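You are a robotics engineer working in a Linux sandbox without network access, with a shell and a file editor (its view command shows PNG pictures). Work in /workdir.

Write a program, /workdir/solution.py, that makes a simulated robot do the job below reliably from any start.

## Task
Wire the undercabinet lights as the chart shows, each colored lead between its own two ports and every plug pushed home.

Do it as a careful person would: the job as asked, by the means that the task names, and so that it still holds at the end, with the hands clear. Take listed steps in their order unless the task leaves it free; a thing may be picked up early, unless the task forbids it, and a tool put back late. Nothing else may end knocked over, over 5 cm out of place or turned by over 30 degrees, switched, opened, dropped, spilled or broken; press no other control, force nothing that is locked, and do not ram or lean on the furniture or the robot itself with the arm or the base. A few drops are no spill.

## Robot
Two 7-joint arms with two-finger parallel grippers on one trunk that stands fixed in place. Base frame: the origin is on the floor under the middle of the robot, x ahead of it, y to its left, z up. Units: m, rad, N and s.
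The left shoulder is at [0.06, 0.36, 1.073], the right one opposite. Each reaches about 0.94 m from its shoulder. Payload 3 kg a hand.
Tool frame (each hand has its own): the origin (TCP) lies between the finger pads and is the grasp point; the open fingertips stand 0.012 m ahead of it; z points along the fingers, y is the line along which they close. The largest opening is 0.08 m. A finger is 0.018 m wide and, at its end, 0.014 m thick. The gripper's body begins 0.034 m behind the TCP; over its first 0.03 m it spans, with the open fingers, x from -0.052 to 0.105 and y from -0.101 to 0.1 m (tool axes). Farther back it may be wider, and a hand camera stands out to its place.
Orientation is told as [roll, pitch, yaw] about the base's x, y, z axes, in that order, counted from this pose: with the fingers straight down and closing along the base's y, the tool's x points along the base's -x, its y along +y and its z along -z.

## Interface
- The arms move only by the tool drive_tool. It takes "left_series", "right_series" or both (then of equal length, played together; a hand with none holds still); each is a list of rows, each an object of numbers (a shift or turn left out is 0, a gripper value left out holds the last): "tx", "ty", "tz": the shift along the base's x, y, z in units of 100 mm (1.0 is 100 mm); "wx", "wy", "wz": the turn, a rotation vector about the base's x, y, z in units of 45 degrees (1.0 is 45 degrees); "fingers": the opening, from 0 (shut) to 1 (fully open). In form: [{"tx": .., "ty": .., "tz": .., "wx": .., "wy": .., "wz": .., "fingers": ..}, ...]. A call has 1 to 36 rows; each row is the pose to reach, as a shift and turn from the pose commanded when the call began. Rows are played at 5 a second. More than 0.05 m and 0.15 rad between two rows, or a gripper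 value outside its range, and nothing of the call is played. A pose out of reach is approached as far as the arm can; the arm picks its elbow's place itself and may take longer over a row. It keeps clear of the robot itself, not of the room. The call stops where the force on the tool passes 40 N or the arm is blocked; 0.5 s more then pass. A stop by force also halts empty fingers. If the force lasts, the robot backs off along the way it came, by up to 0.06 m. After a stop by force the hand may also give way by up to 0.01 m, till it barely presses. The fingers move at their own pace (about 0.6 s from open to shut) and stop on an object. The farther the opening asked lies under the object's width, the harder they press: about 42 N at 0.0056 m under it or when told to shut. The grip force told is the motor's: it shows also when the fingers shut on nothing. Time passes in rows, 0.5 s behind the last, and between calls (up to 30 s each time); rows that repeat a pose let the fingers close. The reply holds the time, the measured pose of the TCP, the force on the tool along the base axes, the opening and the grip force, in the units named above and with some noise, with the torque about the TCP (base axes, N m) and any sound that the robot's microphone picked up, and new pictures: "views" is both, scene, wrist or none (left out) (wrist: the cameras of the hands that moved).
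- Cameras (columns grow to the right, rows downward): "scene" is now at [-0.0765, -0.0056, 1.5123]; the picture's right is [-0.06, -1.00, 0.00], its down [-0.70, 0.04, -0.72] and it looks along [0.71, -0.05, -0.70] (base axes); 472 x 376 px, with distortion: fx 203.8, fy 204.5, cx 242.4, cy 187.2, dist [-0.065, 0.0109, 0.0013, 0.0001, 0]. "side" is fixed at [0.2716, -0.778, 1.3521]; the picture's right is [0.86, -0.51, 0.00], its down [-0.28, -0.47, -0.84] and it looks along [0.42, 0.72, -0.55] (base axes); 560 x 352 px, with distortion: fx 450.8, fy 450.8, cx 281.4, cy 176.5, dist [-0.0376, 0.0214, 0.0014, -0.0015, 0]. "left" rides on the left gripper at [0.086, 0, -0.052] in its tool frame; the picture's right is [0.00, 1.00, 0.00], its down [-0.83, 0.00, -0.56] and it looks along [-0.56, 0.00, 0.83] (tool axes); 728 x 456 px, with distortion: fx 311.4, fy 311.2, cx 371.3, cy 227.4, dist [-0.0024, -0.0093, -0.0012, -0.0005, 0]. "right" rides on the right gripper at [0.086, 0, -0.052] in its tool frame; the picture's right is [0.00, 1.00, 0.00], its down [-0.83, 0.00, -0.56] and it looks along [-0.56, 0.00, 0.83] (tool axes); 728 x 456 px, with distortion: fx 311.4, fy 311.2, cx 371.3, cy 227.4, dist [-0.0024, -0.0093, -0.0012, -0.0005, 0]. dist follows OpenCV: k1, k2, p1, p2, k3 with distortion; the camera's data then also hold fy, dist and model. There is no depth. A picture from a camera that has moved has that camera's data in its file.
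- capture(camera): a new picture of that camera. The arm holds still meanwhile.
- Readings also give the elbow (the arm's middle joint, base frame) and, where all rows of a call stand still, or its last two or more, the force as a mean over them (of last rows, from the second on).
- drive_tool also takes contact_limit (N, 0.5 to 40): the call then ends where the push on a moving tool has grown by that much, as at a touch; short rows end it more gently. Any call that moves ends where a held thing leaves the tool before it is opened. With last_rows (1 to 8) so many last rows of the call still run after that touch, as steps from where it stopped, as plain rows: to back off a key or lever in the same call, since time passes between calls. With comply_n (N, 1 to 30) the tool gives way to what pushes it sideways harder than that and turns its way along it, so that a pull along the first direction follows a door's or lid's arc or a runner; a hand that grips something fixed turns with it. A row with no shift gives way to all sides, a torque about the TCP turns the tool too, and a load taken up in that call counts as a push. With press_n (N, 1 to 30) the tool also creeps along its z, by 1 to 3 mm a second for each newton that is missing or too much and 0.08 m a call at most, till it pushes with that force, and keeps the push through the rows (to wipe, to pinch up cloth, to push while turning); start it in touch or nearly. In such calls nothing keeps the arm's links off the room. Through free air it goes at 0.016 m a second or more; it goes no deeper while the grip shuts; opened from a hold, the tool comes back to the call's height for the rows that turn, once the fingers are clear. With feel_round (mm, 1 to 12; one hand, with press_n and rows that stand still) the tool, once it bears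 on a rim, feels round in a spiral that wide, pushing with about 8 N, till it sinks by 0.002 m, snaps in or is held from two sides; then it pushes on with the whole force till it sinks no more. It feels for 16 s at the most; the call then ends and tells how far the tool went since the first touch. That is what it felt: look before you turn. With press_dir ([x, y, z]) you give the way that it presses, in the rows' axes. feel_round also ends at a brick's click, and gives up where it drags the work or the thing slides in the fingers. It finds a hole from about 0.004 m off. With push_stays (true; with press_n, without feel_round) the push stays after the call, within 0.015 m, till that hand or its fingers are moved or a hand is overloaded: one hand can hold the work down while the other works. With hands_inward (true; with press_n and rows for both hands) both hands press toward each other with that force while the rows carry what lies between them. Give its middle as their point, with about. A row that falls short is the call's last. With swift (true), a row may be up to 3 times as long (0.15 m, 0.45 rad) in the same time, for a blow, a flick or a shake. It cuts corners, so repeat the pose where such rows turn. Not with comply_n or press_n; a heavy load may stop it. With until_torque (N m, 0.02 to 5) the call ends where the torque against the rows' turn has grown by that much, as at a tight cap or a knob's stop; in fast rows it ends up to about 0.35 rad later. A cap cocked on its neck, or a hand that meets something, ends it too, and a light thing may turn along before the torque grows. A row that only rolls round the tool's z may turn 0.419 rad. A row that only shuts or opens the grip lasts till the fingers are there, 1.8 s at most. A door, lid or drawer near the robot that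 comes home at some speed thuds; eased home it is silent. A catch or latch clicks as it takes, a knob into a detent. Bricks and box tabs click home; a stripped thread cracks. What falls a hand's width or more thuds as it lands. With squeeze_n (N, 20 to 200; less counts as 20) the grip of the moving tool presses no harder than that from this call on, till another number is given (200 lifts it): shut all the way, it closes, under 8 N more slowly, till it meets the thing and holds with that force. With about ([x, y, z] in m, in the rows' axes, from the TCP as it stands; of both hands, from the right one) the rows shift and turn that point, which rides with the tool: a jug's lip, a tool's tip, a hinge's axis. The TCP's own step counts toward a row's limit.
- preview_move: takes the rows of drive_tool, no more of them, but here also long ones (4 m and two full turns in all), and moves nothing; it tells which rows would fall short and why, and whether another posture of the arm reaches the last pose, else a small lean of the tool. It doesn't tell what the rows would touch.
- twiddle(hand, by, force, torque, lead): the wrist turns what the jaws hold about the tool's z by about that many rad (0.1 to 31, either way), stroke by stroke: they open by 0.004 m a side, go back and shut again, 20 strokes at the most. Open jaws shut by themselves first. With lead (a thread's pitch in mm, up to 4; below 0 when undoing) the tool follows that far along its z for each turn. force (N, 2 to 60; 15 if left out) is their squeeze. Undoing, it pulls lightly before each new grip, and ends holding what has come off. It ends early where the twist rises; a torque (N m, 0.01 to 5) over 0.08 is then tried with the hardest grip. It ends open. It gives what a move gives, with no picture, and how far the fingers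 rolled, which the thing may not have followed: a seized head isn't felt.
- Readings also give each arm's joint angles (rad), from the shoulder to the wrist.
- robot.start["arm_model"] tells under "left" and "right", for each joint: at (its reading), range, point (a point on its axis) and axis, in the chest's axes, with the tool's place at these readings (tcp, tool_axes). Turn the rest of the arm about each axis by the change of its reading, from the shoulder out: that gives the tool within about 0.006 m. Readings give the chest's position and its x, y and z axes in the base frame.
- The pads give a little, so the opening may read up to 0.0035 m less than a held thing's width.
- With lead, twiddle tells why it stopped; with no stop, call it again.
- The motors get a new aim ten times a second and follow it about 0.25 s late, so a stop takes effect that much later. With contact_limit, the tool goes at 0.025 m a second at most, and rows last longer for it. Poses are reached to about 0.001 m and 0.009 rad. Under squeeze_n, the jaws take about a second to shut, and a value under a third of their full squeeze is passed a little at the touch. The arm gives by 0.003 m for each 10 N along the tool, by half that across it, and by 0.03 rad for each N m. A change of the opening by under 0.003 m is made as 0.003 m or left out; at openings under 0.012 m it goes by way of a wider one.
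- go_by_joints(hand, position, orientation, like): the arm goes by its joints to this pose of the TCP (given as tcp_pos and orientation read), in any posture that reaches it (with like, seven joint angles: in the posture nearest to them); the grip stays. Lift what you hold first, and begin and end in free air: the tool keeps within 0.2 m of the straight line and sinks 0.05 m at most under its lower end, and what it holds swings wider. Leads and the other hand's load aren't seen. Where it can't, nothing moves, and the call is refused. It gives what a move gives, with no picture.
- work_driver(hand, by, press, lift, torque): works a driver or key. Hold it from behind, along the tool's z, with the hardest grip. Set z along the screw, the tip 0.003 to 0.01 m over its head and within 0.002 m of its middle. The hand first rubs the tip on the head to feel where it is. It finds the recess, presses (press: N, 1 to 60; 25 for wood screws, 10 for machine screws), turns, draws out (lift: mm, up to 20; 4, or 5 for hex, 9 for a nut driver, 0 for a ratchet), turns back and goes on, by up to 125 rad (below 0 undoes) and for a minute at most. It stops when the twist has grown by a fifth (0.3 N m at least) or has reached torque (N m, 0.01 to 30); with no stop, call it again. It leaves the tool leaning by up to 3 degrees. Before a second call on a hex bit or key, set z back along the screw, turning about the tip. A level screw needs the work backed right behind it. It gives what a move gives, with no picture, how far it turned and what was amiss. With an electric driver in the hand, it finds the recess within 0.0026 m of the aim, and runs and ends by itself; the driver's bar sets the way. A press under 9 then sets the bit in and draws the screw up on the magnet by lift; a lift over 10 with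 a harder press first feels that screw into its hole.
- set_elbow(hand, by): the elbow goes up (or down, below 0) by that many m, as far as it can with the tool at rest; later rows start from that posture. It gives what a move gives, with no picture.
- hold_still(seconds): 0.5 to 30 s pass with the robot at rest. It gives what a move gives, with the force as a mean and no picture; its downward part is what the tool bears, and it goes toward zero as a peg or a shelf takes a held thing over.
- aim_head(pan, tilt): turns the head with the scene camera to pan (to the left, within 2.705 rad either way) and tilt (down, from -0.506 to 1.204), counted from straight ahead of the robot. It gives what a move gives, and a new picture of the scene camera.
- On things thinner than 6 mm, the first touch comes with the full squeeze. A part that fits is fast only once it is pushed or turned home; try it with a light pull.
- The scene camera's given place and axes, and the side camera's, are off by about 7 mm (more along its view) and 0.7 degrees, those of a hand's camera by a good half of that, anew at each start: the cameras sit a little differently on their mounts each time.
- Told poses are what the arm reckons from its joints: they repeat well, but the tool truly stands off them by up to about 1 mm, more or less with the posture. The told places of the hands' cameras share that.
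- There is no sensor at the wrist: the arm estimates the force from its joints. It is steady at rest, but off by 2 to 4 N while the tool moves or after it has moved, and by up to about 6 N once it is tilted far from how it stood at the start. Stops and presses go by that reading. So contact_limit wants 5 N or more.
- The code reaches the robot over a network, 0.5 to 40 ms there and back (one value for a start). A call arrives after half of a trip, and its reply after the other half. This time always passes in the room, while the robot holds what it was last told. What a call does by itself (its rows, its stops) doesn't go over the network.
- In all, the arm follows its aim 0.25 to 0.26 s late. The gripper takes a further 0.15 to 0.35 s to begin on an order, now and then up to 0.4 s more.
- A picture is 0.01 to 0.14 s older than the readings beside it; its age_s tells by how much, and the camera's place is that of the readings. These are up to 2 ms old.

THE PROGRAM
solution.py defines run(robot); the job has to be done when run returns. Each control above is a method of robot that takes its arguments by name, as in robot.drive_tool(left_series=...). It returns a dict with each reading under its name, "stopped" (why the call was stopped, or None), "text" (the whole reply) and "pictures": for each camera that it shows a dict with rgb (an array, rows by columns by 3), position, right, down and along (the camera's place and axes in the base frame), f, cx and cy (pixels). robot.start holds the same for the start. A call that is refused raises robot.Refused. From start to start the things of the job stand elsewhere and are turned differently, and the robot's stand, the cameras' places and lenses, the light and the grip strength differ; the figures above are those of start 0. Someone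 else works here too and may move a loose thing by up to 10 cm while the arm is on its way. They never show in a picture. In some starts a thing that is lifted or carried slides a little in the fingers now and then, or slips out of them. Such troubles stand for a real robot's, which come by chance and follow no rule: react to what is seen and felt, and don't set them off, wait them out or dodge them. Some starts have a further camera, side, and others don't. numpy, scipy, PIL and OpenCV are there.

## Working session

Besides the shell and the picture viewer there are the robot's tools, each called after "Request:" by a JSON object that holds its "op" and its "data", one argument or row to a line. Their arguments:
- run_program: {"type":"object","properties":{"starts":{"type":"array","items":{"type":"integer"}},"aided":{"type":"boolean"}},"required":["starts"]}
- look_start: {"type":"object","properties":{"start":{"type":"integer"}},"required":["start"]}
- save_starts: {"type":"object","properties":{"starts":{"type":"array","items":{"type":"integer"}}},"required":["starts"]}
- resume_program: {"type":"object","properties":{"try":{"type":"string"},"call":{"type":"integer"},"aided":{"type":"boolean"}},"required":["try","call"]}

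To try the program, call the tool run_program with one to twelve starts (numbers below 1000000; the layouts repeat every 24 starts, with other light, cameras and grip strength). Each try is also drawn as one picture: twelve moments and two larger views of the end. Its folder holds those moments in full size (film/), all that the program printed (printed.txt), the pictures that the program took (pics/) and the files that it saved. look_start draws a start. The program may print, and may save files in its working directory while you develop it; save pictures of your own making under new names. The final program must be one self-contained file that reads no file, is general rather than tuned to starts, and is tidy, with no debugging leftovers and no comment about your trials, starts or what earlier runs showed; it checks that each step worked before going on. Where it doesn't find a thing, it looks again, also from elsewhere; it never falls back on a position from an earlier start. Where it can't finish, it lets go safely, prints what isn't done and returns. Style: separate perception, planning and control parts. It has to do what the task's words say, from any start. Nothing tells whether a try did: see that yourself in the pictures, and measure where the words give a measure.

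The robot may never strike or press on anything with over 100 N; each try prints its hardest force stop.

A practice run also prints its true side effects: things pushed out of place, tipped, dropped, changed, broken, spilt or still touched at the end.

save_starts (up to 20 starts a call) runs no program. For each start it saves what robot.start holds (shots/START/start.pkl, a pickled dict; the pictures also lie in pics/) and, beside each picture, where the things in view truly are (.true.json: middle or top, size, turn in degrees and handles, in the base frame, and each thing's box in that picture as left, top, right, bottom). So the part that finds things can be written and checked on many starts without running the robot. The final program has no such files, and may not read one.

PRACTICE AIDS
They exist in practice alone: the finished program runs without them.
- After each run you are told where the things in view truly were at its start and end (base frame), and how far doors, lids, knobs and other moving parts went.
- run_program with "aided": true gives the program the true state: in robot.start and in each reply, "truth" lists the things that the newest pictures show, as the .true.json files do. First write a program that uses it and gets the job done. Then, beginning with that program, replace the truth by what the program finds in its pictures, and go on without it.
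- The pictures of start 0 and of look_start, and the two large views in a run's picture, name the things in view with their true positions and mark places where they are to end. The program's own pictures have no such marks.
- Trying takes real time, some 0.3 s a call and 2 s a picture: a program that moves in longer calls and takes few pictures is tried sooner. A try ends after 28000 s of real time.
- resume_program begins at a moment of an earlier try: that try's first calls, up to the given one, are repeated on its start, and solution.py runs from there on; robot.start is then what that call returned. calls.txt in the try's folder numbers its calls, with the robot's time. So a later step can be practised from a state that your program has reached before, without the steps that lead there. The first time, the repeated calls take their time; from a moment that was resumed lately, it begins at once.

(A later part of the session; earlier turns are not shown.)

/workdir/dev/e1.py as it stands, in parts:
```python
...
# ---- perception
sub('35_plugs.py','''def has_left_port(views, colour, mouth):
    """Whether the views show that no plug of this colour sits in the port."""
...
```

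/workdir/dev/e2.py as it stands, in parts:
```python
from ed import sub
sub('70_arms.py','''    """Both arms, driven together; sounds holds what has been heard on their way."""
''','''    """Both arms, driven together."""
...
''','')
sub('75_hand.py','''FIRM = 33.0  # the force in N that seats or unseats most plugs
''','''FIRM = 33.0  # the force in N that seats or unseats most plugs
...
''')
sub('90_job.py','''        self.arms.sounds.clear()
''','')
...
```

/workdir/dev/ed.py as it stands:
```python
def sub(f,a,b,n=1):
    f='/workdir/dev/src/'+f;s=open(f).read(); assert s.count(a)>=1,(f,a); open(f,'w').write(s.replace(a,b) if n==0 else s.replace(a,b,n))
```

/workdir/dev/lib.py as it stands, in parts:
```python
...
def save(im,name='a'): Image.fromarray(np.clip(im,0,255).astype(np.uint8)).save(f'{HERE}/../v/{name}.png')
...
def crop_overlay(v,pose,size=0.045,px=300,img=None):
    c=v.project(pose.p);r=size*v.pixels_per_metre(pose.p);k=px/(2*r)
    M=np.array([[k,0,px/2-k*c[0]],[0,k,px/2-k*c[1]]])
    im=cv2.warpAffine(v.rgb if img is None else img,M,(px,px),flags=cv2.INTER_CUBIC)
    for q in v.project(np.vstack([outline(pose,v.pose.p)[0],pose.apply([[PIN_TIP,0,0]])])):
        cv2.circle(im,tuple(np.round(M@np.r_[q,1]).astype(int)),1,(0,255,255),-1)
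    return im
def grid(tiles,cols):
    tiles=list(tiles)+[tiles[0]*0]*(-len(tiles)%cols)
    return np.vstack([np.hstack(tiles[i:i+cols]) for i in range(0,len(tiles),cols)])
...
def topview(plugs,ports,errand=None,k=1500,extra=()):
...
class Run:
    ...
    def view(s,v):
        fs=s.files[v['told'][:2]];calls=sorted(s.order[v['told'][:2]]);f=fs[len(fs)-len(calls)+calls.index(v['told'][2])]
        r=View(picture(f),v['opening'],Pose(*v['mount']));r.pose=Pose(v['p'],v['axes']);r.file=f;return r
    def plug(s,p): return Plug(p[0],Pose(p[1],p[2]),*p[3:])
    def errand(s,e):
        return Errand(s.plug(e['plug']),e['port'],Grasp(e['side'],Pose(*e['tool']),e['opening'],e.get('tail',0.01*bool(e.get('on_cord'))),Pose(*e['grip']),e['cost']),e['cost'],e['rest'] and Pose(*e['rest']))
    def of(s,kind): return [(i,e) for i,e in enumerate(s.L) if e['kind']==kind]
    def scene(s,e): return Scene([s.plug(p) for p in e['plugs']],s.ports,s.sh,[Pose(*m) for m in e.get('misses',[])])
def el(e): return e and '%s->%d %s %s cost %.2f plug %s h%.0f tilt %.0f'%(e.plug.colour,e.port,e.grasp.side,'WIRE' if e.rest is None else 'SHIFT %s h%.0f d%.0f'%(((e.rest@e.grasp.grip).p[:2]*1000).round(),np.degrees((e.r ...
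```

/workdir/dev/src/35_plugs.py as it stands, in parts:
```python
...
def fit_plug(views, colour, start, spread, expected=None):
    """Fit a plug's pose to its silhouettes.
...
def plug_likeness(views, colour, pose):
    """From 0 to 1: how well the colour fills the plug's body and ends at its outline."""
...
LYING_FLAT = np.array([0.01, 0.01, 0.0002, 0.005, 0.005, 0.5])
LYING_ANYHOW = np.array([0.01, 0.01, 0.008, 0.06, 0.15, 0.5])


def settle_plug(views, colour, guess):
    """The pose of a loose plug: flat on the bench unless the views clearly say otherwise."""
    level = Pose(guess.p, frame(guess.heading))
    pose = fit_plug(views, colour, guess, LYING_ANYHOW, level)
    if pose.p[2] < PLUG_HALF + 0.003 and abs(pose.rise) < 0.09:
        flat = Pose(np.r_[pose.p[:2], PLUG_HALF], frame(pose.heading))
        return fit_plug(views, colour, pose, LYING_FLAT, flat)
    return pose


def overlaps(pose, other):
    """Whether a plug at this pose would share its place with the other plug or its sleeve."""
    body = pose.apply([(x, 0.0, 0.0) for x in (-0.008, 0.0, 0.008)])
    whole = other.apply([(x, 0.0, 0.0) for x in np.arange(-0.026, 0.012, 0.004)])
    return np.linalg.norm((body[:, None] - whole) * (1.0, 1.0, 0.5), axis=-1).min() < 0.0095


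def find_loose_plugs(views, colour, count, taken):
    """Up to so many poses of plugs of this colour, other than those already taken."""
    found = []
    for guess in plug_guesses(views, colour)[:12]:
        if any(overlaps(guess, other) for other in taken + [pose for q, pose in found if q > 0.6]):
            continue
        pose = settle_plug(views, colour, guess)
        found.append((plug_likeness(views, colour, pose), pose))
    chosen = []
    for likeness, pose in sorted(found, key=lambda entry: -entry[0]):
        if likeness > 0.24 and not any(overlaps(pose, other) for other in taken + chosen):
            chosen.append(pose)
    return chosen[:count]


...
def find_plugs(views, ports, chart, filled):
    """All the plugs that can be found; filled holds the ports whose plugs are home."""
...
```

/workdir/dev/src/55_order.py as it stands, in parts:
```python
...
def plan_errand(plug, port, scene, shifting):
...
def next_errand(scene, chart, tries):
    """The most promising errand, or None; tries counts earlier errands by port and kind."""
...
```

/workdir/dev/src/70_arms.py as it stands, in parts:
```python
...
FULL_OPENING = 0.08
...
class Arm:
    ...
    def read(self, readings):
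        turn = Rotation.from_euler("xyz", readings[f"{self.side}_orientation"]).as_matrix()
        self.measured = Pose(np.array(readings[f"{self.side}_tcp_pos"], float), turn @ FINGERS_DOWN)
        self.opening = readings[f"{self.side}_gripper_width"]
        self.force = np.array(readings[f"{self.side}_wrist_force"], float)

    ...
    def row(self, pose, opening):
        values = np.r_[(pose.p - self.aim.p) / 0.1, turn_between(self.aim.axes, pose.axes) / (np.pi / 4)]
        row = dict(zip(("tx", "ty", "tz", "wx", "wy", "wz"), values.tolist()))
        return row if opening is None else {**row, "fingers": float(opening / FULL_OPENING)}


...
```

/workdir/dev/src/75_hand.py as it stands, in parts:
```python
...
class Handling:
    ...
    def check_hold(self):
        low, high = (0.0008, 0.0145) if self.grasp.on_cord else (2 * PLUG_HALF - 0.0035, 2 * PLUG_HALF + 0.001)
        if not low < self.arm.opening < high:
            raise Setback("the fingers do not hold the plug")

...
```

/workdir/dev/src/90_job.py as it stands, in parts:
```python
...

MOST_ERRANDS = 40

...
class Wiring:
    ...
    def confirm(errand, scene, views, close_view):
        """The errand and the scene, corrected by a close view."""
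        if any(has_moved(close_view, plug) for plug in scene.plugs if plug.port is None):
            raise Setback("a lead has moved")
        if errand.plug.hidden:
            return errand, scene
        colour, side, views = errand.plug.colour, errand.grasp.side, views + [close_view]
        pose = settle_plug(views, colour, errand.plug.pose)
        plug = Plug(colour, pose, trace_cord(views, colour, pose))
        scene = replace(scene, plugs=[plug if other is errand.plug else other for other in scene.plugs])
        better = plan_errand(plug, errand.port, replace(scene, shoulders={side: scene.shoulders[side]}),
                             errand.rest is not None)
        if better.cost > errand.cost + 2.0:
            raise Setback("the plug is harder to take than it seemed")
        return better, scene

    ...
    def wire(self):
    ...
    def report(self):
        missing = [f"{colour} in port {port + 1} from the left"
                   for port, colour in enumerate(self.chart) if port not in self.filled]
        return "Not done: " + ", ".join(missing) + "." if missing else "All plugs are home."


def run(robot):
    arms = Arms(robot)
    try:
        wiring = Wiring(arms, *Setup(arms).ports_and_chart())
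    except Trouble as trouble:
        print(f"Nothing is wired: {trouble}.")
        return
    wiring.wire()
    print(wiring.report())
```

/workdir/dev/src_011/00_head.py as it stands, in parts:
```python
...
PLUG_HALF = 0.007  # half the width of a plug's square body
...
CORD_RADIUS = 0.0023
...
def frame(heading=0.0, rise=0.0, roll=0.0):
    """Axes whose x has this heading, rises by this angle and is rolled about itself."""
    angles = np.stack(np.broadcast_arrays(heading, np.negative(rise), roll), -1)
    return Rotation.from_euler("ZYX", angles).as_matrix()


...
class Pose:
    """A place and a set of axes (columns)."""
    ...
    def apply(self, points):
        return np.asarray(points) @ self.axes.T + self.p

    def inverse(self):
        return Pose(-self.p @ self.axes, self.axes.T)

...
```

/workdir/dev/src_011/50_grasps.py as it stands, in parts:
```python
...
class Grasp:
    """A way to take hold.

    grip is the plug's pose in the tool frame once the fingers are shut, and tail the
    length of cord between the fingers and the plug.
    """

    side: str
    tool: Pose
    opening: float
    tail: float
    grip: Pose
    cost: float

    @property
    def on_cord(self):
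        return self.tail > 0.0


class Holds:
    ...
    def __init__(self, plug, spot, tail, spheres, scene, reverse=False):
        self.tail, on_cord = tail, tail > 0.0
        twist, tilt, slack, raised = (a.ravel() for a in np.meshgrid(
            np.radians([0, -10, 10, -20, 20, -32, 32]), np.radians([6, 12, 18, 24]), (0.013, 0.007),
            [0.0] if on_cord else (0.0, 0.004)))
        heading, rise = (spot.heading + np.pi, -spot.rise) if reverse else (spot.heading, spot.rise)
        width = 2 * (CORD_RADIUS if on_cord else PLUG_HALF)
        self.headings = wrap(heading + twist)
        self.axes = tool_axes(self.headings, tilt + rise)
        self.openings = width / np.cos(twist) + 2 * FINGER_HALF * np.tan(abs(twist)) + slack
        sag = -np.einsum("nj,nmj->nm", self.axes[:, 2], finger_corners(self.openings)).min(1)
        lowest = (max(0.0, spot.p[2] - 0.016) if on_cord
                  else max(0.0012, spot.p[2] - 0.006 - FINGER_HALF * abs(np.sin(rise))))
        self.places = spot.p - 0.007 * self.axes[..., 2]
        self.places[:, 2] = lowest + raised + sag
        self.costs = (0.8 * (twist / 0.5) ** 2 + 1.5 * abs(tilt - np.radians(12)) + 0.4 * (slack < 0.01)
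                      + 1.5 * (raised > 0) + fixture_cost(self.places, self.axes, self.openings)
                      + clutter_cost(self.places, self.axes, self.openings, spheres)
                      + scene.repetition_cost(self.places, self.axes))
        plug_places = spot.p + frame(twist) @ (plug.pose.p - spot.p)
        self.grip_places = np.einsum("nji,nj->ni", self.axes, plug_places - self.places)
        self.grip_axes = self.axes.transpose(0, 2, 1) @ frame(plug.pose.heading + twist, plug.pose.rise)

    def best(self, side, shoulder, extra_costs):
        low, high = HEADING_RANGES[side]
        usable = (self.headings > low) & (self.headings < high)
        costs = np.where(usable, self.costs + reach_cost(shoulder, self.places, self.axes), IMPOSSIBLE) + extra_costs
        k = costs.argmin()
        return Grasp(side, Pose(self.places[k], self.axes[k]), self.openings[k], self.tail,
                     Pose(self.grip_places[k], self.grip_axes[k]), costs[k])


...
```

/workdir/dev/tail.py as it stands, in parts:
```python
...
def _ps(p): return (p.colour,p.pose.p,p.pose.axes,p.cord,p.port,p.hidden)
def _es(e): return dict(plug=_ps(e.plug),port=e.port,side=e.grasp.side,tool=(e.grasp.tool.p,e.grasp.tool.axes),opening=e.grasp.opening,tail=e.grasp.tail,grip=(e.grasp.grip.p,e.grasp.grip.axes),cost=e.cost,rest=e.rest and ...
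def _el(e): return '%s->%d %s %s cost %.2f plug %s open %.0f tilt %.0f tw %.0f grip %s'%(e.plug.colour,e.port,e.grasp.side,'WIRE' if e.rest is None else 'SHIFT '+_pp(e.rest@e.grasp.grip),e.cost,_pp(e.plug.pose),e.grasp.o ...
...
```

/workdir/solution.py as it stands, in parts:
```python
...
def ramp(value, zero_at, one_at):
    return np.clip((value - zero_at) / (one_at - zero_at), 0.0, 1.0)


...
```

View /workdir/v/a.png

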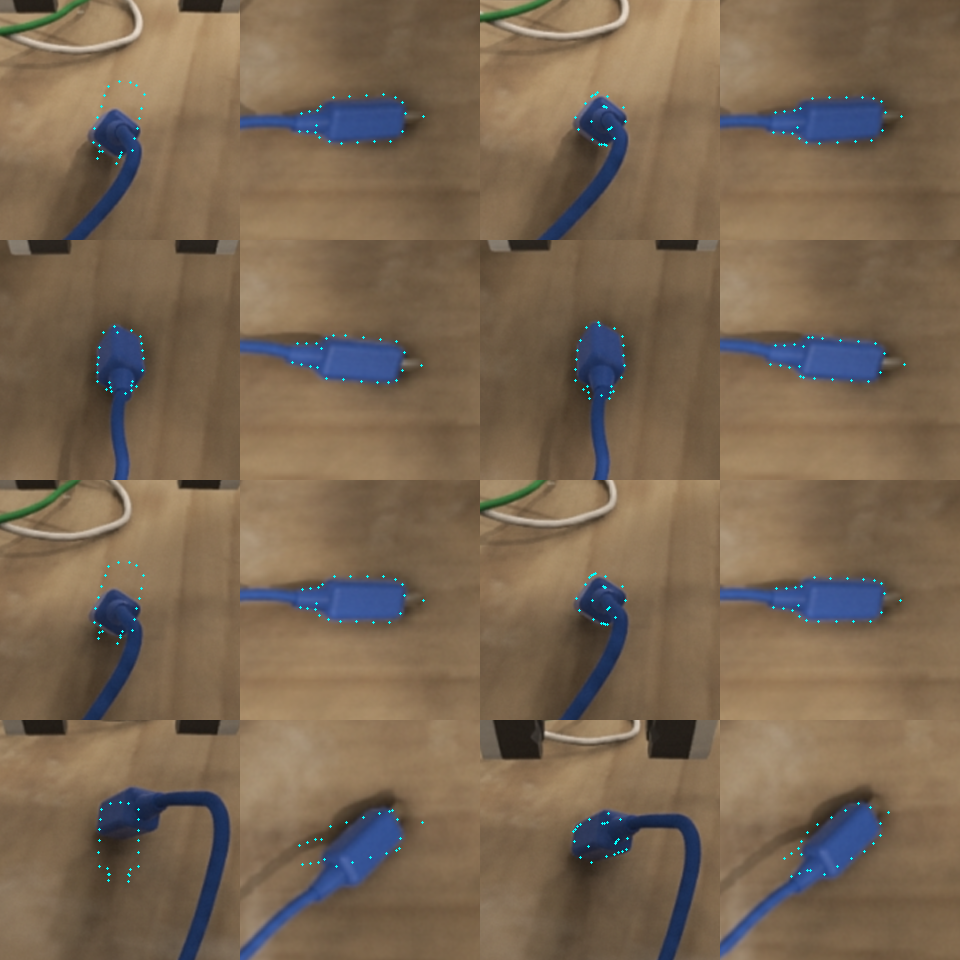

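```bash
cd /workdir/dev && cat > e3.py <<'EOF'
from ed import sub
sub('35_plugs.py','''LYING_ANYHOW = np.array([0.01, 0.01, 0.008, 0.06, 0.15, 0.5])
''','''LYING_ANYHOW = np.array([0.01, 0.01, 0.008, 0.06, 0.15, 0.5])
PROPPED_UP = np.array([0.01, 0.01, 0.008, 0.3, 0.3, 0.5])
''')
sub('35_plugs.py','''    """The pose of a loose plug: flat on the bench unless the views clearly say otherwise."""
    level = Pose(guess.p, frame(guess.heading))
    pose = fit_plug(views, colour, guess, LYING_ANYHOW, level)
    if pose.p[2] < PLUG_HALF + 0.003 and abs(pose.rise) < 0.09:
        flat = Pose(np.r_[pose.p[:2], PLUG_HALF], frame(pose.heading))
        return fit_plug(views, colour, pose, LYING_FLAT, flat)
    return pose
''','''    """The pose of a loose plug, flat on the bench unless the views clearly say otherwise, and its likeness."""
    level = Pose(guess.p, frame(guess.heading))
    pose = fit_plug(views, colour, guess, LYING_ANYHOW, level)
    if pose.p[2] < PLUG_HALF + 0.003 and abs(pose.rise) < 0.09:
        flat = Pose(np.r_[pose.p[:2], PLUG_HALF], frame(pose.heading))
        pose = fit_plug(views, colour, pose, LYING_FLAT, flat)
    likeness = plug_likeness(views, colour, pose)
    if likeness < 0.6 or pose.rise < -0.3:
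        on_its_nose = Pose(np.r_[guess.p[:2], 0.017], frame(guess.heading, -0.65, 0.4))
        propped = fit_plug(views, colour, on_its_nose, PROPPED_UP)
        if (better := plug_likeness(views, colour, propped)) > (likeness if pose.rise < -0.3 else likeness + 0.15):
            return propped, better
    return pose, likeness
''')
sub('35_plugs.py','''        if any(overlaps(guess, other) for other in taken + [pose for q, pose in found if q > 0.6]):
            continue
        pose = settle_plug(views, colour, guess)
        found.append((plug_likeness(views, colour, pose), pose))
    chosen = []
    for likeness, pose in sorted(found, key=lambda entry: -entry[0]):''','''        if not any(overlaps(guess, other) for other in taken + [pose for pose, likeness in found if likeness > 0.6]):
            found.append(settle_plug(views, colour, guess))
    chosen = []
    for pose, likeness in sorted(found, key=lambda entry: -entry[1]):''')
sub('90_job.py','pose = settle_plug(views, colour, errand.plug.pose)','pose, _ = settle_plug(views, colour, errand.plug.pose)')
sub('50_grasps.py','''    grip is the plug's pose in the tool frame once the fingers are shut, and tail the
    length of cord between the fingers and the plug.
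''','''    width is that of what the fingers will hold, tail the length of cord between them and
    the plug, and grip the plug's pose in the tool frame once they are shut.
''')
sub('50_grasps.py','''    opening: float
    tail: float
''','''    opening: float
    width: float
    tail: float
''')
sub('50_grasps.py','''        width = 2 * (CORD_RADIUS if on_cord else PLUG_HALF)
''','''        self.width = 2 * (CORD_RADIUS if on_cord else PLUG_HALF * abs(frame(heading)[:, 1] @ spot.axes[:, 1:]).sum())
''')
sub('50_grasps.py','self.openings = width /','self.openings = self.width /')
sub('50_grasps.py','self.openings[k], self.tail,','self.openings[k], self.width, self.tail,')
sub('75_hand.py','''(2 * PLUG_HALF - 0.0035, 2 * PLUG_HALF + 0.001)''','''(2 * PLUG_HALF - 0.0035, self.grasp.width + 0.002)''')
s=open('lib.py').read().replace("e['opening'],e.get('tail'","e['opening'],e.get('width',0.014),e.get('tail'");open('lib.py','w').write(s)
s=open('tail.py').read().replace("tail=e.grasp.tail,","tail=e.grasp.tail,width=e.grasp.width,");open('tail.py','w').write(s)
EOF
python3 e3.py; cat > t30.py <<'EOF'
from lib import *
# re-detect all logged surveys; compare with the logged detections and the truth
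def err(p,T):
    c=[t for t in T if t[0]==p.colour]
    if not c: return None
    t=min(c,key=lambda t:np.linalg.norm(t[1]-p.pose.p))
    return 1000*np.linalg.norm(t[1]-p.pose.p),np.degrees(p.pose.rise),t[2]['tilt']-90
n=0;tt=0;ns=0
for name in sys.argv[1:]:
    R=Run(name);B=R.bench['right']
    for k,(i,e) in enumerate(R.of('survey')):
        T=[(x['name'].split()[0],B.inverse().apply(x['centre']),x) for x in e['truth'] if 'plug' in x['name']]
        V=[R.view(v) for v in e['views']]
        t=time.time();new=find_plugs(V,R.ports,R.chart,e['filled']);tt+=time.time()-t;ns+=1
        old=[R.plug(p) for p in e['plugs']]
        for p in new:
            n+=1
            same=[q for q in old if q.colour==p.colour and np.linalg.norm(q.pose.p-p.pose.p)<0.001 and abs(q.pose.rise-p.pose.rise)<0.03 and q.hidden==p.hidden]
            if not same:
                q=min([q for q in old if q.colour==p.colour],key=lambda q:np.linalg.norm(q.pose.p-p.pose.p))
                f=lambda p:('hid ' if p.hidden else '')+('err %.1f rise %.0f/%.0f'%err(p,T) if err(p,T) else '%s r%.0f'%((p.pose.p*1000).round(),np.degrees(p.pose.rise)))
                print(name,k,p.colour,'old',f(q),'| new',f(p))
        if len(new)!=len(old): print(name,k,'count',len(old),len(new))
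print(n,'plugs; cpu per survey',tt/ns)
EOF
(python3 t30.py 011_start{16,6,15,17} > /tmp/a.txt &  python3 t30.py 011_start{7,8,10,11} > /tmp/b.txt; wait); cat /tmp/a.txt /tmp/b.txt | head -60
```

```text
011_start16 1 yellow old err 4.0 rise -0/0 | new err 5.5 rise -23/0
011_start16 3 yellow old err 4.3 rise -0/0 | new err 7.6 rise -25/0
011_start16 12 blue old err 6.4 rise -0/-42 | new err 1.8 rise -43/-42
011_start16 13 blue old err 2.2 rise -37/-42 | new err 1.3 rise -45/-42
011_start16 14 blue old err 2.6 rise -36/-42 | new err 1.5 rise -44/-42
011_start16 15 blue old err 6.4 rise 0/-42 | new err 2.1 rise -44/-42
011_start16 16 blue old err 11.0 rise 0/-42 | new err 2.7 rise -41/-42
011_start16 17 blue old err 3.0 rise -21/-40 | new err 2.2 rise -40/-40
780 plugs; cpu per survey 0.8362334838280311
011_start8 10 black old err 1.8 rise -20/-16 | new err 1.3 rise -26/-16
011_start10 1 yellow old err 1.5 rise -0/0 | new err 2.7 rise -18/0
011_start10 2 yellow old err 1.6 rise -0/0 | new err 3.1 rise -17/0
011_start10 13 yellow old err 1.8 rise -23/-24 | new err 1.6 rise -25/-24
011_start10 14 white old hid err 3.9 rise -0/0 | new err 5.3 rise 0/0
011_start10 15 white old hid err 4.0 rise -0/-2 | new err 4.4 rise 0/-2
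011_start10 16 white old hid err 2.8 rise -0/-2 | new err 3.6 rise 0/-2
011_start10 17 white old hid err 3.9 rise -0/0 | new err 3.3 rise 0/0
011_start10 18 white old hid err 2.7 rise -0/-2 | new err 2.8 rise 0/-2
011_start10 19 white old hid err 6.5 rise 0/-2 | new err 2.8 rise 0/-2
011_start10 20 white old hid err 5.0 rise 0/-3 | new err 2.1 rise 0/-3
828 plugs; cpu per survey 0.9334554879561715
```

```bash
cd /workdir/dev && python3 - <<'EOF'
from ed import sub
sub('35_plugs.py','''        if (better := plug_likeness(views, colour, propped)) > (likeness if pose.rise < -0.3 else likeness + 0.15):
''','''        if propped.rise < -0.55 and (better := plug_likeness(views, colour, propped)) > likeness + 0.03:
''')
EOF
(python3 t30.py 011_start{16,6,15,17} > /tmp/a.txt &  python3 t30.py 011_start{7,8,10,11} > /tmp/b.txt; wait); cat /tmp/a.txt /tmp/b.txt | grep -v "white old hid" | head -40; cat t21.py
```

```text
011_start16 12 blue old err 6.4 rise -0/-42 | new err 1.8 rise -43/-42
011_start16 13 blue old err 2.2 rise -37/-42 | new err 1.3 rise -45/-42
011_start16 15 blue old err 6.4 rise 0/-42 | new err 2.1 rise -44/-42
011_start16 16 blue old err 11.0 rise 0/-42 | new err 2.7 rise -41/-42
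011_start16 17 blue old err 3.0 rise -21/-40 | new err 2.2 rise -40/-40
011_start6 6 green old [  -1. -363.   10.] r1 | new [  -4. -356.   19.] r-32
011_start15 9 white old err 1.3 rise -0/0 | new err 6.1 rise -32/0
780 plugs; cpu per survey 0.8039094484769381
011_start10 9 yellow old err 1.6 rise -0/0 | new err 3.5 rise -33/0
828 plugs; cpu per survey 0.9165971486464791
from lib import *
R=Run(sys.argv[1]);rows=[]
for n in map(int,sys.argv[2:]):
    i,e=R.of('survey')[n];V=[R.view(v) for v in e['views']];t=time.time()
    P=find_plugs(V,R.ports,R.chart,e['filled']);t1=time.time()
    sc=replace(R.scene(e),plugs=P);E=next_errand(sc,R.chart,Counter(e.get('tries',{})))
    print(n,len(P),[p.colour for p in P if p.hidden],el(E),'%.1f %.1f'%(t1-t,time.time()-t1))
    rows.append(topview(P,R.ports,E,800))
save(grid(rows,2))
```

```bash
cd /workdir/dev && sed -i 's/if propped.rise < -0.55 and/if propped.rise < -0.63 and/' src/35_plugs.py && cat > t34.py <<'EOF'
from lib import *
tt=0;ns=0
for name in sys.argv[1:]:
    R=Run(name)
    for k,(i,e) in enumerate(R.of('survey')):
        t=time.time();E=next_errand(R.scene(e),R.chart,Counter(e['tries']));tt+=time.time()-t;ns+=1
        O=R.errand(e['errand'])
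        f=lambda E:'%s%d%s:%.1f'%(E.plug.colour,E.port,'' if E.rest is None else '/S',E.cost)
        if (E.port,E.rest is None)!=(O.port,O.rest is None): print(name[4:],k,f(O),'->',f(E),end='; ')
    print()
print(tt/ns)
EOF
python3 t34.py 011_start{16,6,15,17,7,8,11}
```

```text
start16 1 blue5:0.4 -> red2:0.5; start16 4 black4:0.6 -> yellow3:6.2; start16 5 white10:0.7 -> yellow3:4.9; start16 6 white9:0.4 -> yellow3:4.5; start16 7 green8:0.4 -> yellow3:3.5; start16 8 green11:0.8 -> yellow3:4.1; start16 9 black6:1.4 -> yellow3:4.3; 
start6 7 black6:0.5 -> green8/S:3.3; start6 8 blue7:0.5 -> green8/S:3.4; 
start15 2 red2:0.3 -> green8:0.3; start15 3 yellow3:0.3 -> green8:0.3; start15 5 black4:0.4 -> yellow1:6.5; start15 6 white9:0.4 -> black6:0.6; start15 8 black6:0.6 -> white10/S:2.9; start15 9 blue7:0.4 -> white10/S:2.9; start15 11 white10:0.3 -> yellow1:6.5; 
start17 1 blue5:0.3 -> green8:0.3; start17 2 black4:0.4 -> green8:0.3; start17 4 red2:0.5 -> blue7/S:3.1; start17 5 white9:0.6 -> blue7/S:3.1; start17 6 green8:0.3 -> blue7/S:3.0; start17 7 yellow3:1.0 -> blue7/S:3.0; start17 8 yellow1:0.3 -> blue7/S:3.0; start17 9 white10:1.4 -> blue7/S:3.0; 
start7 1 blue5:0.3 -> green8:0.4; start7 2 red2:0.5 -> green8:0.4; start7 3 yellow3:0.6 -> green8:0.4; start7 5 green8:0.4 -> yellow1/S:3.5; start7 6 white10:0.3 -> yellow1/S:3.5; start7 9 white9:0.3 -> yellow1/S:3.2; start7 10 black4/S:3.2 -> yellow1/S:3.1; start7 11 black6:0.3 -> yellow1/S:3.2; start7 12 blue7:0.9 -> yellow1/S:3.2; 
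start8 1 yellow1:0.3 -> white9:0.3; start8 4 black4:0.7 -> yellow3/S:4.1; start8 5 blue7:0.3 -> yellow3/S:4.1; start8 6 blue5:0.5 -> yellow3/S:4.1; start8 7 red0:2.5 -> yellow3/S:4.1; start8 8 green8:0.4 -> yellow3/S:3.1; start8 9 green11:0.8 -> yellow3/S:3.1; 
start11 1 black6:0.3 -> white9:0.5; start11 2 red2:0.4 -> white9:0.5; start11 3 blue7:0.5 -> white9:0.5; start11 5 green8:0.4 -> blue5:0.9; start11 7 yellow3:0.9 -> green11:1.0; start11 8 red0:0.3 -> black4/S:2.9; 
0.20842374982060613
```

```bash
cd /workdir/dev && cat t29.py; cat > t35.py <<'EOF'
from lib import *
tiles=[]
for a in sys.argv[1:]:
    name,k=a.split(':');R=Run(name);i,e=R.of('survey')[int(k)];sc=R.scene(e)
    E=next_errand(sc,R.chart,Counter(e['tries']));V=[R.view(v) for v in e['views']]
    for sh in (False,True): 
        x=plan_errand(E.plug,E.port,sc,sh);print(a,el(x),'graspcost %.1f'%x.grasp.cost)
    v=min(V,key=lambda v:np.linalg.norm(v.pose.p-E.plug.pose.p))
    tiles.append(crop_overlay(v,E.plug.pose,0.1,400)[::-1,::-1])
    tv=topview(sc.plugs,R.ports,E,2000);c=int((0.5-E.plug.pose.p[1])*2000);c=np.clip(c,250,1750)
    tiles.append(cv2.resize(tv[:500,c-250:c+250],(400,400),interpolation=cv2.INTER_AREA))
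save(grid(tiles,4))
EOF
python3 t35.py 011_start15:5 011_start16:4 011_start6:12 011_start17:15
```

```text
from lib import *
for a in sys.argv[1:]:
    name,n=a.split(':');R=Run(name);e=R.of('survey')[int(n)][1];sc=R.scene(e);T=assign_ports(sc.plugs,R.ports,R.chart)
    for plug,port in T.items():
        print(a,plug.colour,port,'wire %.1f'%plan_errand(plug,port,sc,False).cost,'cordlen',len(plug.cord),end=' | ')
        for g in shifting_grasps(plug,sc):
            if g.cost<100: r,c=resting_place(g,plug,R.ports[port],sc);print(g.side,'tail %.0f grasp %.1f rest %.1f'%(g.tail*1000,g.cost,c),((r@g.grip).p[:2]*1000).round(),end=' | ')
        print()
011_start15:5 yellow->1 left WIRE cost 6.52 plug [-98. 362.   7.] h67 tilt 18 graspcost 6.5
011_start15:5 yellow->1 left SHIFT [-95. 272.] h60 d143 cost 9.34 plug [-98. 362.   7.] h67 tilt -16 graspcost 4.4
011_start16:4 yellow->3 left WIRE cost 6.17 plug [-158.  277.    7.] h93 tilt 12 graspcost 6.2
011_start16:4 yellow->3 right SHIFT [-140.  397.] h60 d111 cost 6.73 plug [-158.  277.    7.] h93 tilt 22 graspcost 2.9
011_start6:12 red->0 left WIRE cost 6.44 plug [-51. 209.   7.] h-21 tilt 18 graspcost 6.4
011_start6:12 red->0 left SHIFT [-110.  329.] h-0 d8 cost 8.37 plug [-51. 209.   7.] h-21 tilt 12 graspcost 6.3
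011_start17:15 red->0 left WIRE cost 6.43 plug [-95. 192.   7.] h0 tilt 12 graspcost 6.4
011_start17:15 red->0 left SHIFT [-95. 342.] h25 d79 cost 4.24 plug [-95. 192.   7.] h0 tilt 4 graspcost 1.8
```

View /workdir/v/a.png

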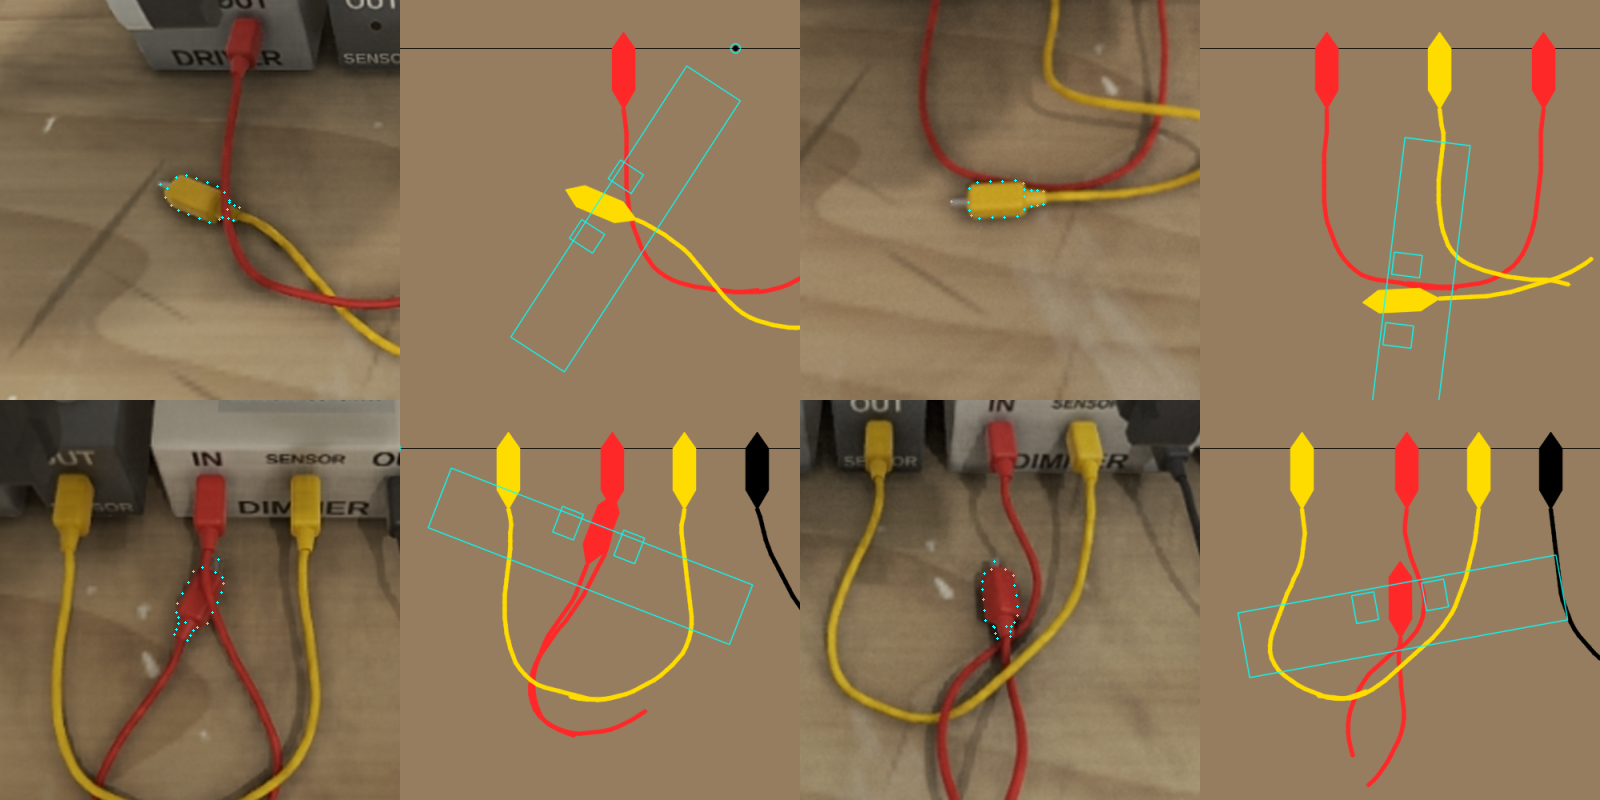

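```bash
cd /workdir/dev && python3 - <<'EOF'
from ed import sub
sub('70_arms.py','''float(opening / FULL_OPENING)}''','''float(ramp(opening, 0.0, FULL_OPENING))}''')
sub('90_job.py','MOST_ERRANDS = 40','MOST_ERRANDS = 60')
sub('90_job.py','''    except Trouble as trouble:
        print(f"Nothing is wired: {trouble}.")
        return
    wiring.wire()
    print(wiring.report())''','''    except (Trouble, robot.Refused) as trouble:
        print(f"Nothing is wired: {trouble}.")
        return
    try:
        wiring.wire()
    except robot.Refused as refusal:
        print(f"A move was refused: {refusal}")
    print(wiring.report())''')
EOF
./build.sh; python3 -m pyflakes ../solution.py 2>/dev/null | head
```

```text
1752 solution.py
```

Request:
{"op": "run_program", "data": {
  "starts": [18,19,20,21,22,23,0,1],
  "aided": true
}}

```text
start 18: the program ran to its end; ended at 462 s after 221 calls; force stops 1, the hardest at 46 N; side effects: none; picture: runs/012_start18/film.png
truly, at the start (base frame, m): yellow lead middle [0.674, 0.442, 0.743]; yellow plug middle [0.773, 0.439, 0.747], turned -108.0 degrees; yellow plug middle [0.756, 0.386, 0.747], turned -108.0 degrees; red lead middle [0.594, 0.329, 0.743]; red plug middle [0.693, 0.32, 0.747], turned -111.0 degrees; red plug middle [0.672, 0.268, 0.747], turned -111.0 degrees; blue lead middle [0.619, 0.205, 0.743]; blue plug middle [0.717, 0.191, 0.747], turned -114.0 degrees; blue plug middle [0.694, 0.14, 0.747], turned -114.0 degrees; black lead middle [0.665, -0.009, 0.743]; black plug middle [0.74, 0.051, 0.747], turned -61.0 degrees; black plug middle [0.767, 0.002, 0.747], turned -61.0 degrees; white lead middle [0.594, -0.09, 0.743]; white plug middle [0.688, -0.057, 0.747],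 turned -87.0 degrees; white plug middle [0.691, -0.113, 0.747], turned -87.0 degrees; green lead middle [0.683, -0.218, 0.743]
truly, at the end (base frame, m): yellow lead middle [0.698, 0.312, 0.762]; yellow plug middle [0.785, 0.355, 0.775], turned -91.0 degrees; yellow plug middle [0.786, 0.245, 0.775], turned -69.0 degrees; red lead middle [0.697, 0.34, 0.757]; red plug middle [0.786, 0.425, 0.775], turned -90.0 degrees; red plug middle [0.786, 0.29, 0.775], turned -90.0 degrees; blue lead middle [0.694, 0.062, 0.756]; blue plug middle [0.786, 0.122, 0.775], turned -90.0 degrees; blue plug middle [0.785, 0.001, 0.774], turned -89.0 degrees; black lead middle [0.695, 0.13, 0.756]; black plug middle [0.786, 0.199, 0.774], turned -89.0 degrees; black plug middle [0.785, 0.046, 0.774], turned -90.0 degrees; white lead middle [0.692, -0.127, 0.757]; white plug middle [0.786, -0.089, 0.775], turned -90.0 degrees; white plug middle [0.786, -0.164, 0.775], turned -90.0 degrees; green lead middle [0.703, -0.148, 0.763]
All plugs are home.

start 19: the program ran to its end; ended at 432 s after 203 calls; force stops 0; side effects: none; picture: runs/012_start19/film.png
truly, at the start (base frame, m): yellow lead middle [0.554, 0.217, 0.742]; yellow plug middle [0.653, 0.212, 0.747], turned -109.0 degrees; yellow plug middle [0.634, 0.159, 0.747], turned -109.0 degrees; red lead middle [0.687, 0.133, 0.748]; red plug middle [0.754, 0.213, 0.747], turned -64.0 degrees; red plug middle [0.778, 0.162, 0.747], turned -64.0 degrees; blue lead middle [0.621, 0.089, 0.743]; blue plug middle [0.719, 0.074, 0.747], turned -115.0 degrees; blue plug middle [0.696, 0.024, 0.747], turned -115.0 degrees; black lead middle [0.598, -0.191, 0.743]; black plug middle [0.67, -0.123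, 0.747], turned -63.0 degrees; black plug middle [0.696, -0.172, 0.747], turned -63.0 degrees; white lead middle [0.627, -0.314, 0.743]; white plug middle [0.699, -0.246, 0.747], turned -63.0 degrees; white plug middle [0.725, -0.296, 0.747], turned -63.0 degrees; green lead middle [0.639, -0.459, 0.743]
truly, at the end (base frame, m): yellow lead middle [0.706, 0.181, 0.757]; yellow plug middle [0.786, 0.205, 0.775], turned -90.0 degrees; yellow plug middle [0.786, 0.095, 0.775], turned -91.0 degrees; red lead middle [0.703, 0.222, 0.774]; red plug middle [0.785, 0.14, 0.775], turned -34.0 degrees; red plug middle [0.785, 0.275, 0.776], turned 178.0 degrees; blue lead middle [0.698, -0.069, 0.756]; blue plug middle [0.786, -0.028, 0.775], turned -90.0 degrees; blue plug middle [0.786, -0.149, 0.775], turned -90.0 degrees; black lead middle [0.698, -0.041, 0.758]; black plug middle [0.786, 0.05, 0.775], turned -90.0 degrees; black plug middle [0.786, -0.104, 0.775], turned -90.0 degrees; white lead middle [0.692, -0.276, 0.757]; white plug middle [0.786, -0.239, 0.775], turned -90.0 degrees; white plug middle [0.786, -0.314, 0.775], turned -90.0 degrees; green lead middle [0.703, -0.298, 0.763]
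All plugs are home.

start 20: the program ran to its end; ended at 407 s after 190 calls; force stops 0; side effects: none; picture: runs/012_start20/film.png
truly, at the start (base frame, m): yellow lead middle [0.675, 0.249, 0.743]; yellow plug middle [0.76, 0.299, 0.747], turned -76.0 degrees; yellow plug middle [0.773, 0.245, 0.747], turned -76.0 degrees; red lead middle [0.537, 0.088, 0.741]; red plug middle [0.623, 0.138, 0.747], turned -77.0 degrees; red plug middle [0.636, 0.083, 0.747], turned -77.0 degrees; blue lead middle [0.547, -0.021, 0.742]; blue plug middle [0.638, 0.016, 0.747], turned -84.0 degrees; blue plug middle [0.644, -0.039, 0.747], turned -84.0 degrees; black lead middle [0.674, -0.141, 0.743]; black plug middle [0.746, -0.08, 0.747], turned -64.0 degrees; black plug middle [0.771, -0.13, 0.747], turned -64.0 degrees; white lead middle [0.59, -0.191, 0.743]; white plug middle [0.688, -0.206, 0.747], turned -116.0 degrees; white plug middle [0.664, -0.257, 0.747], turned -116.0 degrees; green lead middle [0.609, -0.296, 0.743]
truly, at the end (base frame, m): yellow lead middle [0.693, 0.15, 0.757]; yellow plug middle [0.786, 0.205, 0.775], turned -90.0 degrees; yellow plug middle [0.786, 0.095, 0.775], turned -90.0 degrees; red lead middle [0.709, 0.215, 0.767]; red plug middle [0.786, 0.14, 0.775], turned -90.0 degrees; red plug middle [0.786, 0.275, 0.775], turned -90.0 degrees; blue lead middle [0.693, -0.087, 0.757]; blue plug middle [0.786, -0.028, 0.775], turned -90.0 degrees; blue plug middle [0.786, -0.149, 0.775], turned -90.0 degrees; black lead middle [0.696, -0.028, 0.76]; black plug middle [0.785, 0.05, 0.775], turned -90.0 degrees; black plug middle [0.786, -0.104, 0.775], turned -90.0 degrees; white lead middle [0.692, -0.276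, 0.757]; white plug middle [0.785, -0.239, 0.774], turned -90.0 degrees; white plug middle [0.786, -0.314, 0.775], turned -90.0 degrees; green lead middle [0.703, -0.298, 0.762]
All plugs are home.

start 21: the program ran to its end; ended at 413 s after 201 calls; force stops 0; side effects: none; picture: runs/012_start21/film.png
truly, at the start (base frame, m): yellow lead middle [0.593, 0.374, 0.743]; yellow plug middle [0.691, 0.384, 0.747], turned -100.0 degrees; yellow plug middle [0.681, 0.329, 0.747], turned -100.0 degrees; red lead middle [0.6, 0.203, 0.743]; red plug middle [0.699, 0.205, 0.747], turned -105.0 degrees; red plug middle [0.685, 0.151, 0.747], turned -105.0 degrees; blue lead middle [0.586, 0.07, 0.744]; blue plug middle [0.679, 0.106, 0.747], turned -85.0 degrees; blue plug middle [0.684, 0.05, 0.747], turned -86.0 degrees; black lead middle [0.657, 0.047, 0.743]; black plug middle [0.756, 0.042, 0.747], turned -109.0 degrees; black plug middle [0.737, -0.011, 0.747], turned -109.0 degrees; white lead middle [0.61, -0.157, 0.743]; white plug middle [0.705, -0.128, 0.747], turned -89.0 degrees; white plug middle [0.706, -0.184, 0.747], turned -89.0 degrees; green lead middle [0.608, -0.274, 0.743]
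truly, at the end (base frame, m): yellow lead middle [0.726, 0.188, 0.773]; yellow plug middle [0.786, 0.255, 0.775], turned -90.0 degrees; yellow plug middle [0.784, 0.145, 0.776], turned 166.0 degrees; red lead middle [0.694, 0.255, 0.756]; red plug middle [0.786, 0.325, 0.775], turned -90.0 degrees; red plug middle [0.786, 0.19, 0.775], turned -90.0 degrees; blue lead middle [0.694, -0.038, 0.757]; blue plug middle [0.786, 0.022, 0.775], turned -90.0 degrees; blue plug middle [0.786, -0.099, 0.775], turned -90.0 degrees; black lead middle [0.695, 0.023, 0.758]; black plug middle [0.785, 0.099, 0.774], turned -89.0 degrees; black plug middle [0.786, -0.054, 0.775], turned -90.0 degrees; white lead middle [0.692, -0.227, 0.757]; white plug middle [0.786, -0.189, 0.775], turned -90.0 degrees; white plug middle [0.786, -0.264, 0.775], turned -90.0 degrees; green lead middle [0.703, -0.25, 0.763]
All plugs are home.

start 22: the program ran to its end; ended at 363 s after 181 calls; force stops 2, the hardest at 42 N; side effects: none; picture: runs/012_start22/film.png
truly, at the start (base frame, m): yellow lead middle [0.671, 0.18, 0.743]; yellow plug middle [0.751, 0.237, 0.747], turned -71.0 degrees; yellow plug middle [0.77, 0.184, 0.747], turned -71.0 degrees; red lead middle [0.645, 0.053, 0.743]; red plug middle [0.726, 0.111, 0.747], turned -71.0 degrees; red plug middle [0.744, 0.058, 0.747], turned -71.0 degrees; blue lead middle [0.572, -0.101, 0.743]; blue plug middle [0.638, -0.027, 0.747], turned -58.0 degrees; blue plug middle [0.668, -0.074, 0.747], turned -58.0 degrees; black lead middle [0.629, -0.233, 0.743]; black plug middle [0.686, -0.154, 0.747], turned -56.0 degrees; black plug middle [0.726, -0.198, 0.747], turned -54.0 degrees; white lead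 middle [0.613, -0.276, 0.745]; white plug middle [0.711, -0.299, 0.747], turned -116.0 degrees; white plug middle [0.685, -0.34, 0.747], turned -117.0 degrees; green lead middle [0.595, -0.399, 0.743]
truly, at the end (base frame, m): yellow lead middle [0.693, 0.102, 0.756]; yellow plug middle [0.786, 0.155, 0.774], turned -90.0 degrees; yellow plug middle [0.786, 0.045, 0.775], turned -90.0 degrees; red lead middle [0.694, 0.152, 0.759]; red plug middle [0.785, 0.225, 0.776], turned -90.0 degrees; red plug middle [0.786, 0.09, 0.775], turned -90.0 degrees; blue lead middle [0.693, -0.138, 0.757]; blue plug middle [0.786, -0.078, 0.775], turned -90.0 degrees; blue plug middle [0.786, -0.198, 0.775], turned -90.0 degrees; black lead middle [0.695, -0.078, 0.758]; black plug middle [0.786, 0.0, 0.775], turned -90.0 degrees; black plug middle [0.786, -0.154, 0.775], turned -90.0 degrees; white lead middle [0.692, -0.326, 0.756]; white plug middle [0.785, -0.288, 0.774], turned -90.0 degrees; white plug middle [0.786, -0.364, 0.775], turned -90.0 degrees; green lead middle [0.703, -0.348, 0.762]
All plugs are home.

start 23: the program ran to its end; ended at 512 s after 241 calls; force stops 1, the hardest at 41 N; side effects: none; picture: runs/012_start23/film.png
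truly, at the start (base frame, m): yellow lead middle [0.599, 0.23, 0.744]; yellow plug middle [0.684, 0.281, 0.747], turned -75.0 degrees; yellow plug middle [0.698, 0.226, 0.747], turned -76.0 degrees; red lead middle [0.598, 0.138, 0.745]; red plug middle [0.693, 0.162, 0.747], turned -92.0 degrees; red plug middle [0.694, 0.106, 0.747], turned -92.0 degrees; blue lead middle [0.639, 0.009, 0.743]; blue plug middle [0.738, 0.003, 0.747], turned -110.0 degrees; blue plug middle [0.72, -0.05, 0.747], turned -110.0 degrees; black lead middle [0.652, -0.142, 0.743]; black plug middle [0.735, -0.117, 0.747], turned -70.0 degrees; black plug middle [0.755, -0.17, 0.747], turned -70.0 degrees; white lead middle [0.593, -0.206, 0.743]; white plug middle [0.69, -0.187, 0.747], turned -95.0 degrees; white plug middle [0.685, -0.243, 0.747], turned -95.0 degrees; green lead middle [0.617, -0.396, 0.743]
truly, at the end (base frame, m): yellow lead middle [0.73, 0.2, 0.775]; yellow plug middle [0.785, 0.205, 0.775], turned -92.0 degrees; yellow plug middle [0.786, 0.095, 0.775], turned -92.0 degrees; red lead middle [0.693, 0.197, 0.763]; red plug middle [0.785, 0.274, 0.775], turned -87.0 degrees; red plug middle [0.786, 0.14, 0.775], turned -90.0 degrees; blue lead middle [0.693, -0.09, 0.759]; blue plug middle [0.786, -0.028, 0.775], turned -90.0 degrees; blue plug middle [0.786, -0.149, 0.775], turned -90.0 degrees; black lead middle [0.694, -0.019, 0.76]; black plug middle [0.785, 0.049, 0.775], turned -87.0 degrees; black plug middle [0.785, -0.103, 0.776], turned -92.0 degrees; white lead middle [0.692, -0.278, 0.757]; white plug middle [0.786, -0.239, 0.775], turned -90.0 degrees; white plug middle [0.786, -0.314, 0.775], turned -90.0 degrees; green lead middle [0.703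, -0.3, 0.762]
All plugs are home.

start 0: the program ran to its end; ended at 409 s after 191 calls; force stops 0; side effects: none; picture: runs/012_start0/film.png
truly, at the start (base frame, m): yellow lead middle [0.532, 0.25, 0.74]; yellow plug middle [0.628, 0.228, 0.747], turned -119.0 degrees; yellow plug middle [0.601, 0.179, 0.747], turned -119.0 degrees; red lead middle [0.562, 0.1, 0.742]; red plug middle [0.658, 0.127, 0.747], turned -91.0 degrees; red plug middle [0.657, 0.071, 0.747], turned -91.0 degrees; blue lead middle [0.663, -0.023, 0.743]; blue plug middle [0.752, 0.021, 0.747], turned -80.0 degrees; blue plug middle [0.762, -0.034, 0.747], turned -80.0 degrees; black lead middle [0.659, -0.168, 0.743]; black plug middle [0.743, -0.115, 0.747], turned -74.0 degrees; black plug middle [0.758, -0.169, 0.747], turned -74.0 degrees; white lead middle [0.688, -0.334, 0.743]; white plug middle [0.75, -0.252, 0.747], turned -58.0 degrees; white plug middle [0.779, -0.299, 0.747], turned -58.0 degrees; green lead middle [0.534, -0.309, 0.741]
truly, at the end (base frame, m): yellow lead middle [0.709, 0.091, 0.765]; yellow plug middle [0.786, 0.045, 0.775], turned -90.0 degrees; yellow plug middle [0.786, 0.155, 0.775], turned -90.0 degrees; red lead middle [0.694, 0.157, 0.756]; red plug middle [0.786, 0.225, 0.775], turned -90.0 degrees; red plug middle [0.786, 0.09, 0.775], turned -90.0 degrees; blue lead middle [0.693, -0.138, 0.758]; blue plug middle [0.785, -0.078, 0.776], turned -90.0 degrees; blue plug middle [0.786, -0.198, 0.775], turned -90.0 degrees; black lead middle [0.695, -0.078, 0.76]; black plug middle [0.785, 0.0, 0.776], turned -90.0 degrees; black plug middle [0.786, -0.153, 0.775], turned -90.0 degrees; white lead middle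 [0.691, -0.334, 0.757]; white plug middle [0.786, -0.289, 0.775], turned -90.0 degrees; white plug middle [0.785, -0.364, 0.775], turned -90.0 degrees; green lead middle [0.703, -0.35, 0.763]
All plugs are home.

start 1: the program ran to its end; ended at 485 s after 229 calls; force stops 0; side effects: none; picture: runs/012_start1/film.png
truly, at the start (base frame, m): yellow lead middle [0.644, 0.245, 0.743]; yellow plug middle [0.74, 0.22, 0.747], turned -121.0 degrees; yellow plug middle [0.711, 0.172, 0.747], turned -121.0 degrees; red lead middle [0.631, 0.096, 0.743]; red plug middle [0.725, 0.128, 0.747], turned -88.0 degrees; red plug middle [0.727, 0.072, 0.747], turned -88.0 degrees; blue lead middle [0.656, -0.032, 0.744]; blue plug middle [0.757, 0.002, 0.747], turned -87.0 degrees; blue plug middle [0.745, -0.052, 0.747], turned -82.0 degrees; black lead middle [0.641, -0.118, 0.745]; black plug middle [0.734, -0.104, 0.747], turned -100.0 degrees; black plug middle [0.736, -0.155, 0.747], turned -96.0 degrees; white lead middle [0.609, -0.256, 0.743]; white plug middle [0.704, -0.228, 0.747], turned -89.0 degrees; white plug middle [0.705, -0.284, 0.747], turned -90.0 degrees; green lead middle [0.621, -0.377, 0.743]
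truly, at the end (base frame, m): yellow lead middle [0.694, 0.097, 0.757]; yellow plug middle [0.785, 0.155, 0.776], turned -90.0 degrees; yellow plug middle [0.786, 0.045, 0.775], turned -90.0 degrees; red lead middle [0.694, 0.158, 0.758]; red plug middle [0.786, 0.225, 0.775], turned -90.0 degrees; red plug middle [0.786, 0.09, 0.775], turned -90.0 degrees; blue lead middle [0.697, -0.123, 0.762]; blue plug middle [0.785, -0.078, 0.775], turned -90.0 degrees; blue plug middle [0.786, -0.199, 0.775], turned -91.0 degrees; black lead middle [0.703, -0.101, 0.762]; black plug middle [0.786, 0.0, 0.775], turned -54.0 degrees; black plug middle [0.786, -0.154, 0.775], turned -90.0 degrees; white lead middle [0.692, -0.324, 0.756]; white plug middle [0.785, -0.289, 0.775], turned -91.0 degrees; white plug middle [0.786, -0.364, 0.775], turned -90.0 degrees; green lead middle [0.705, -0.349, 0.757]
All plugs are home.
```

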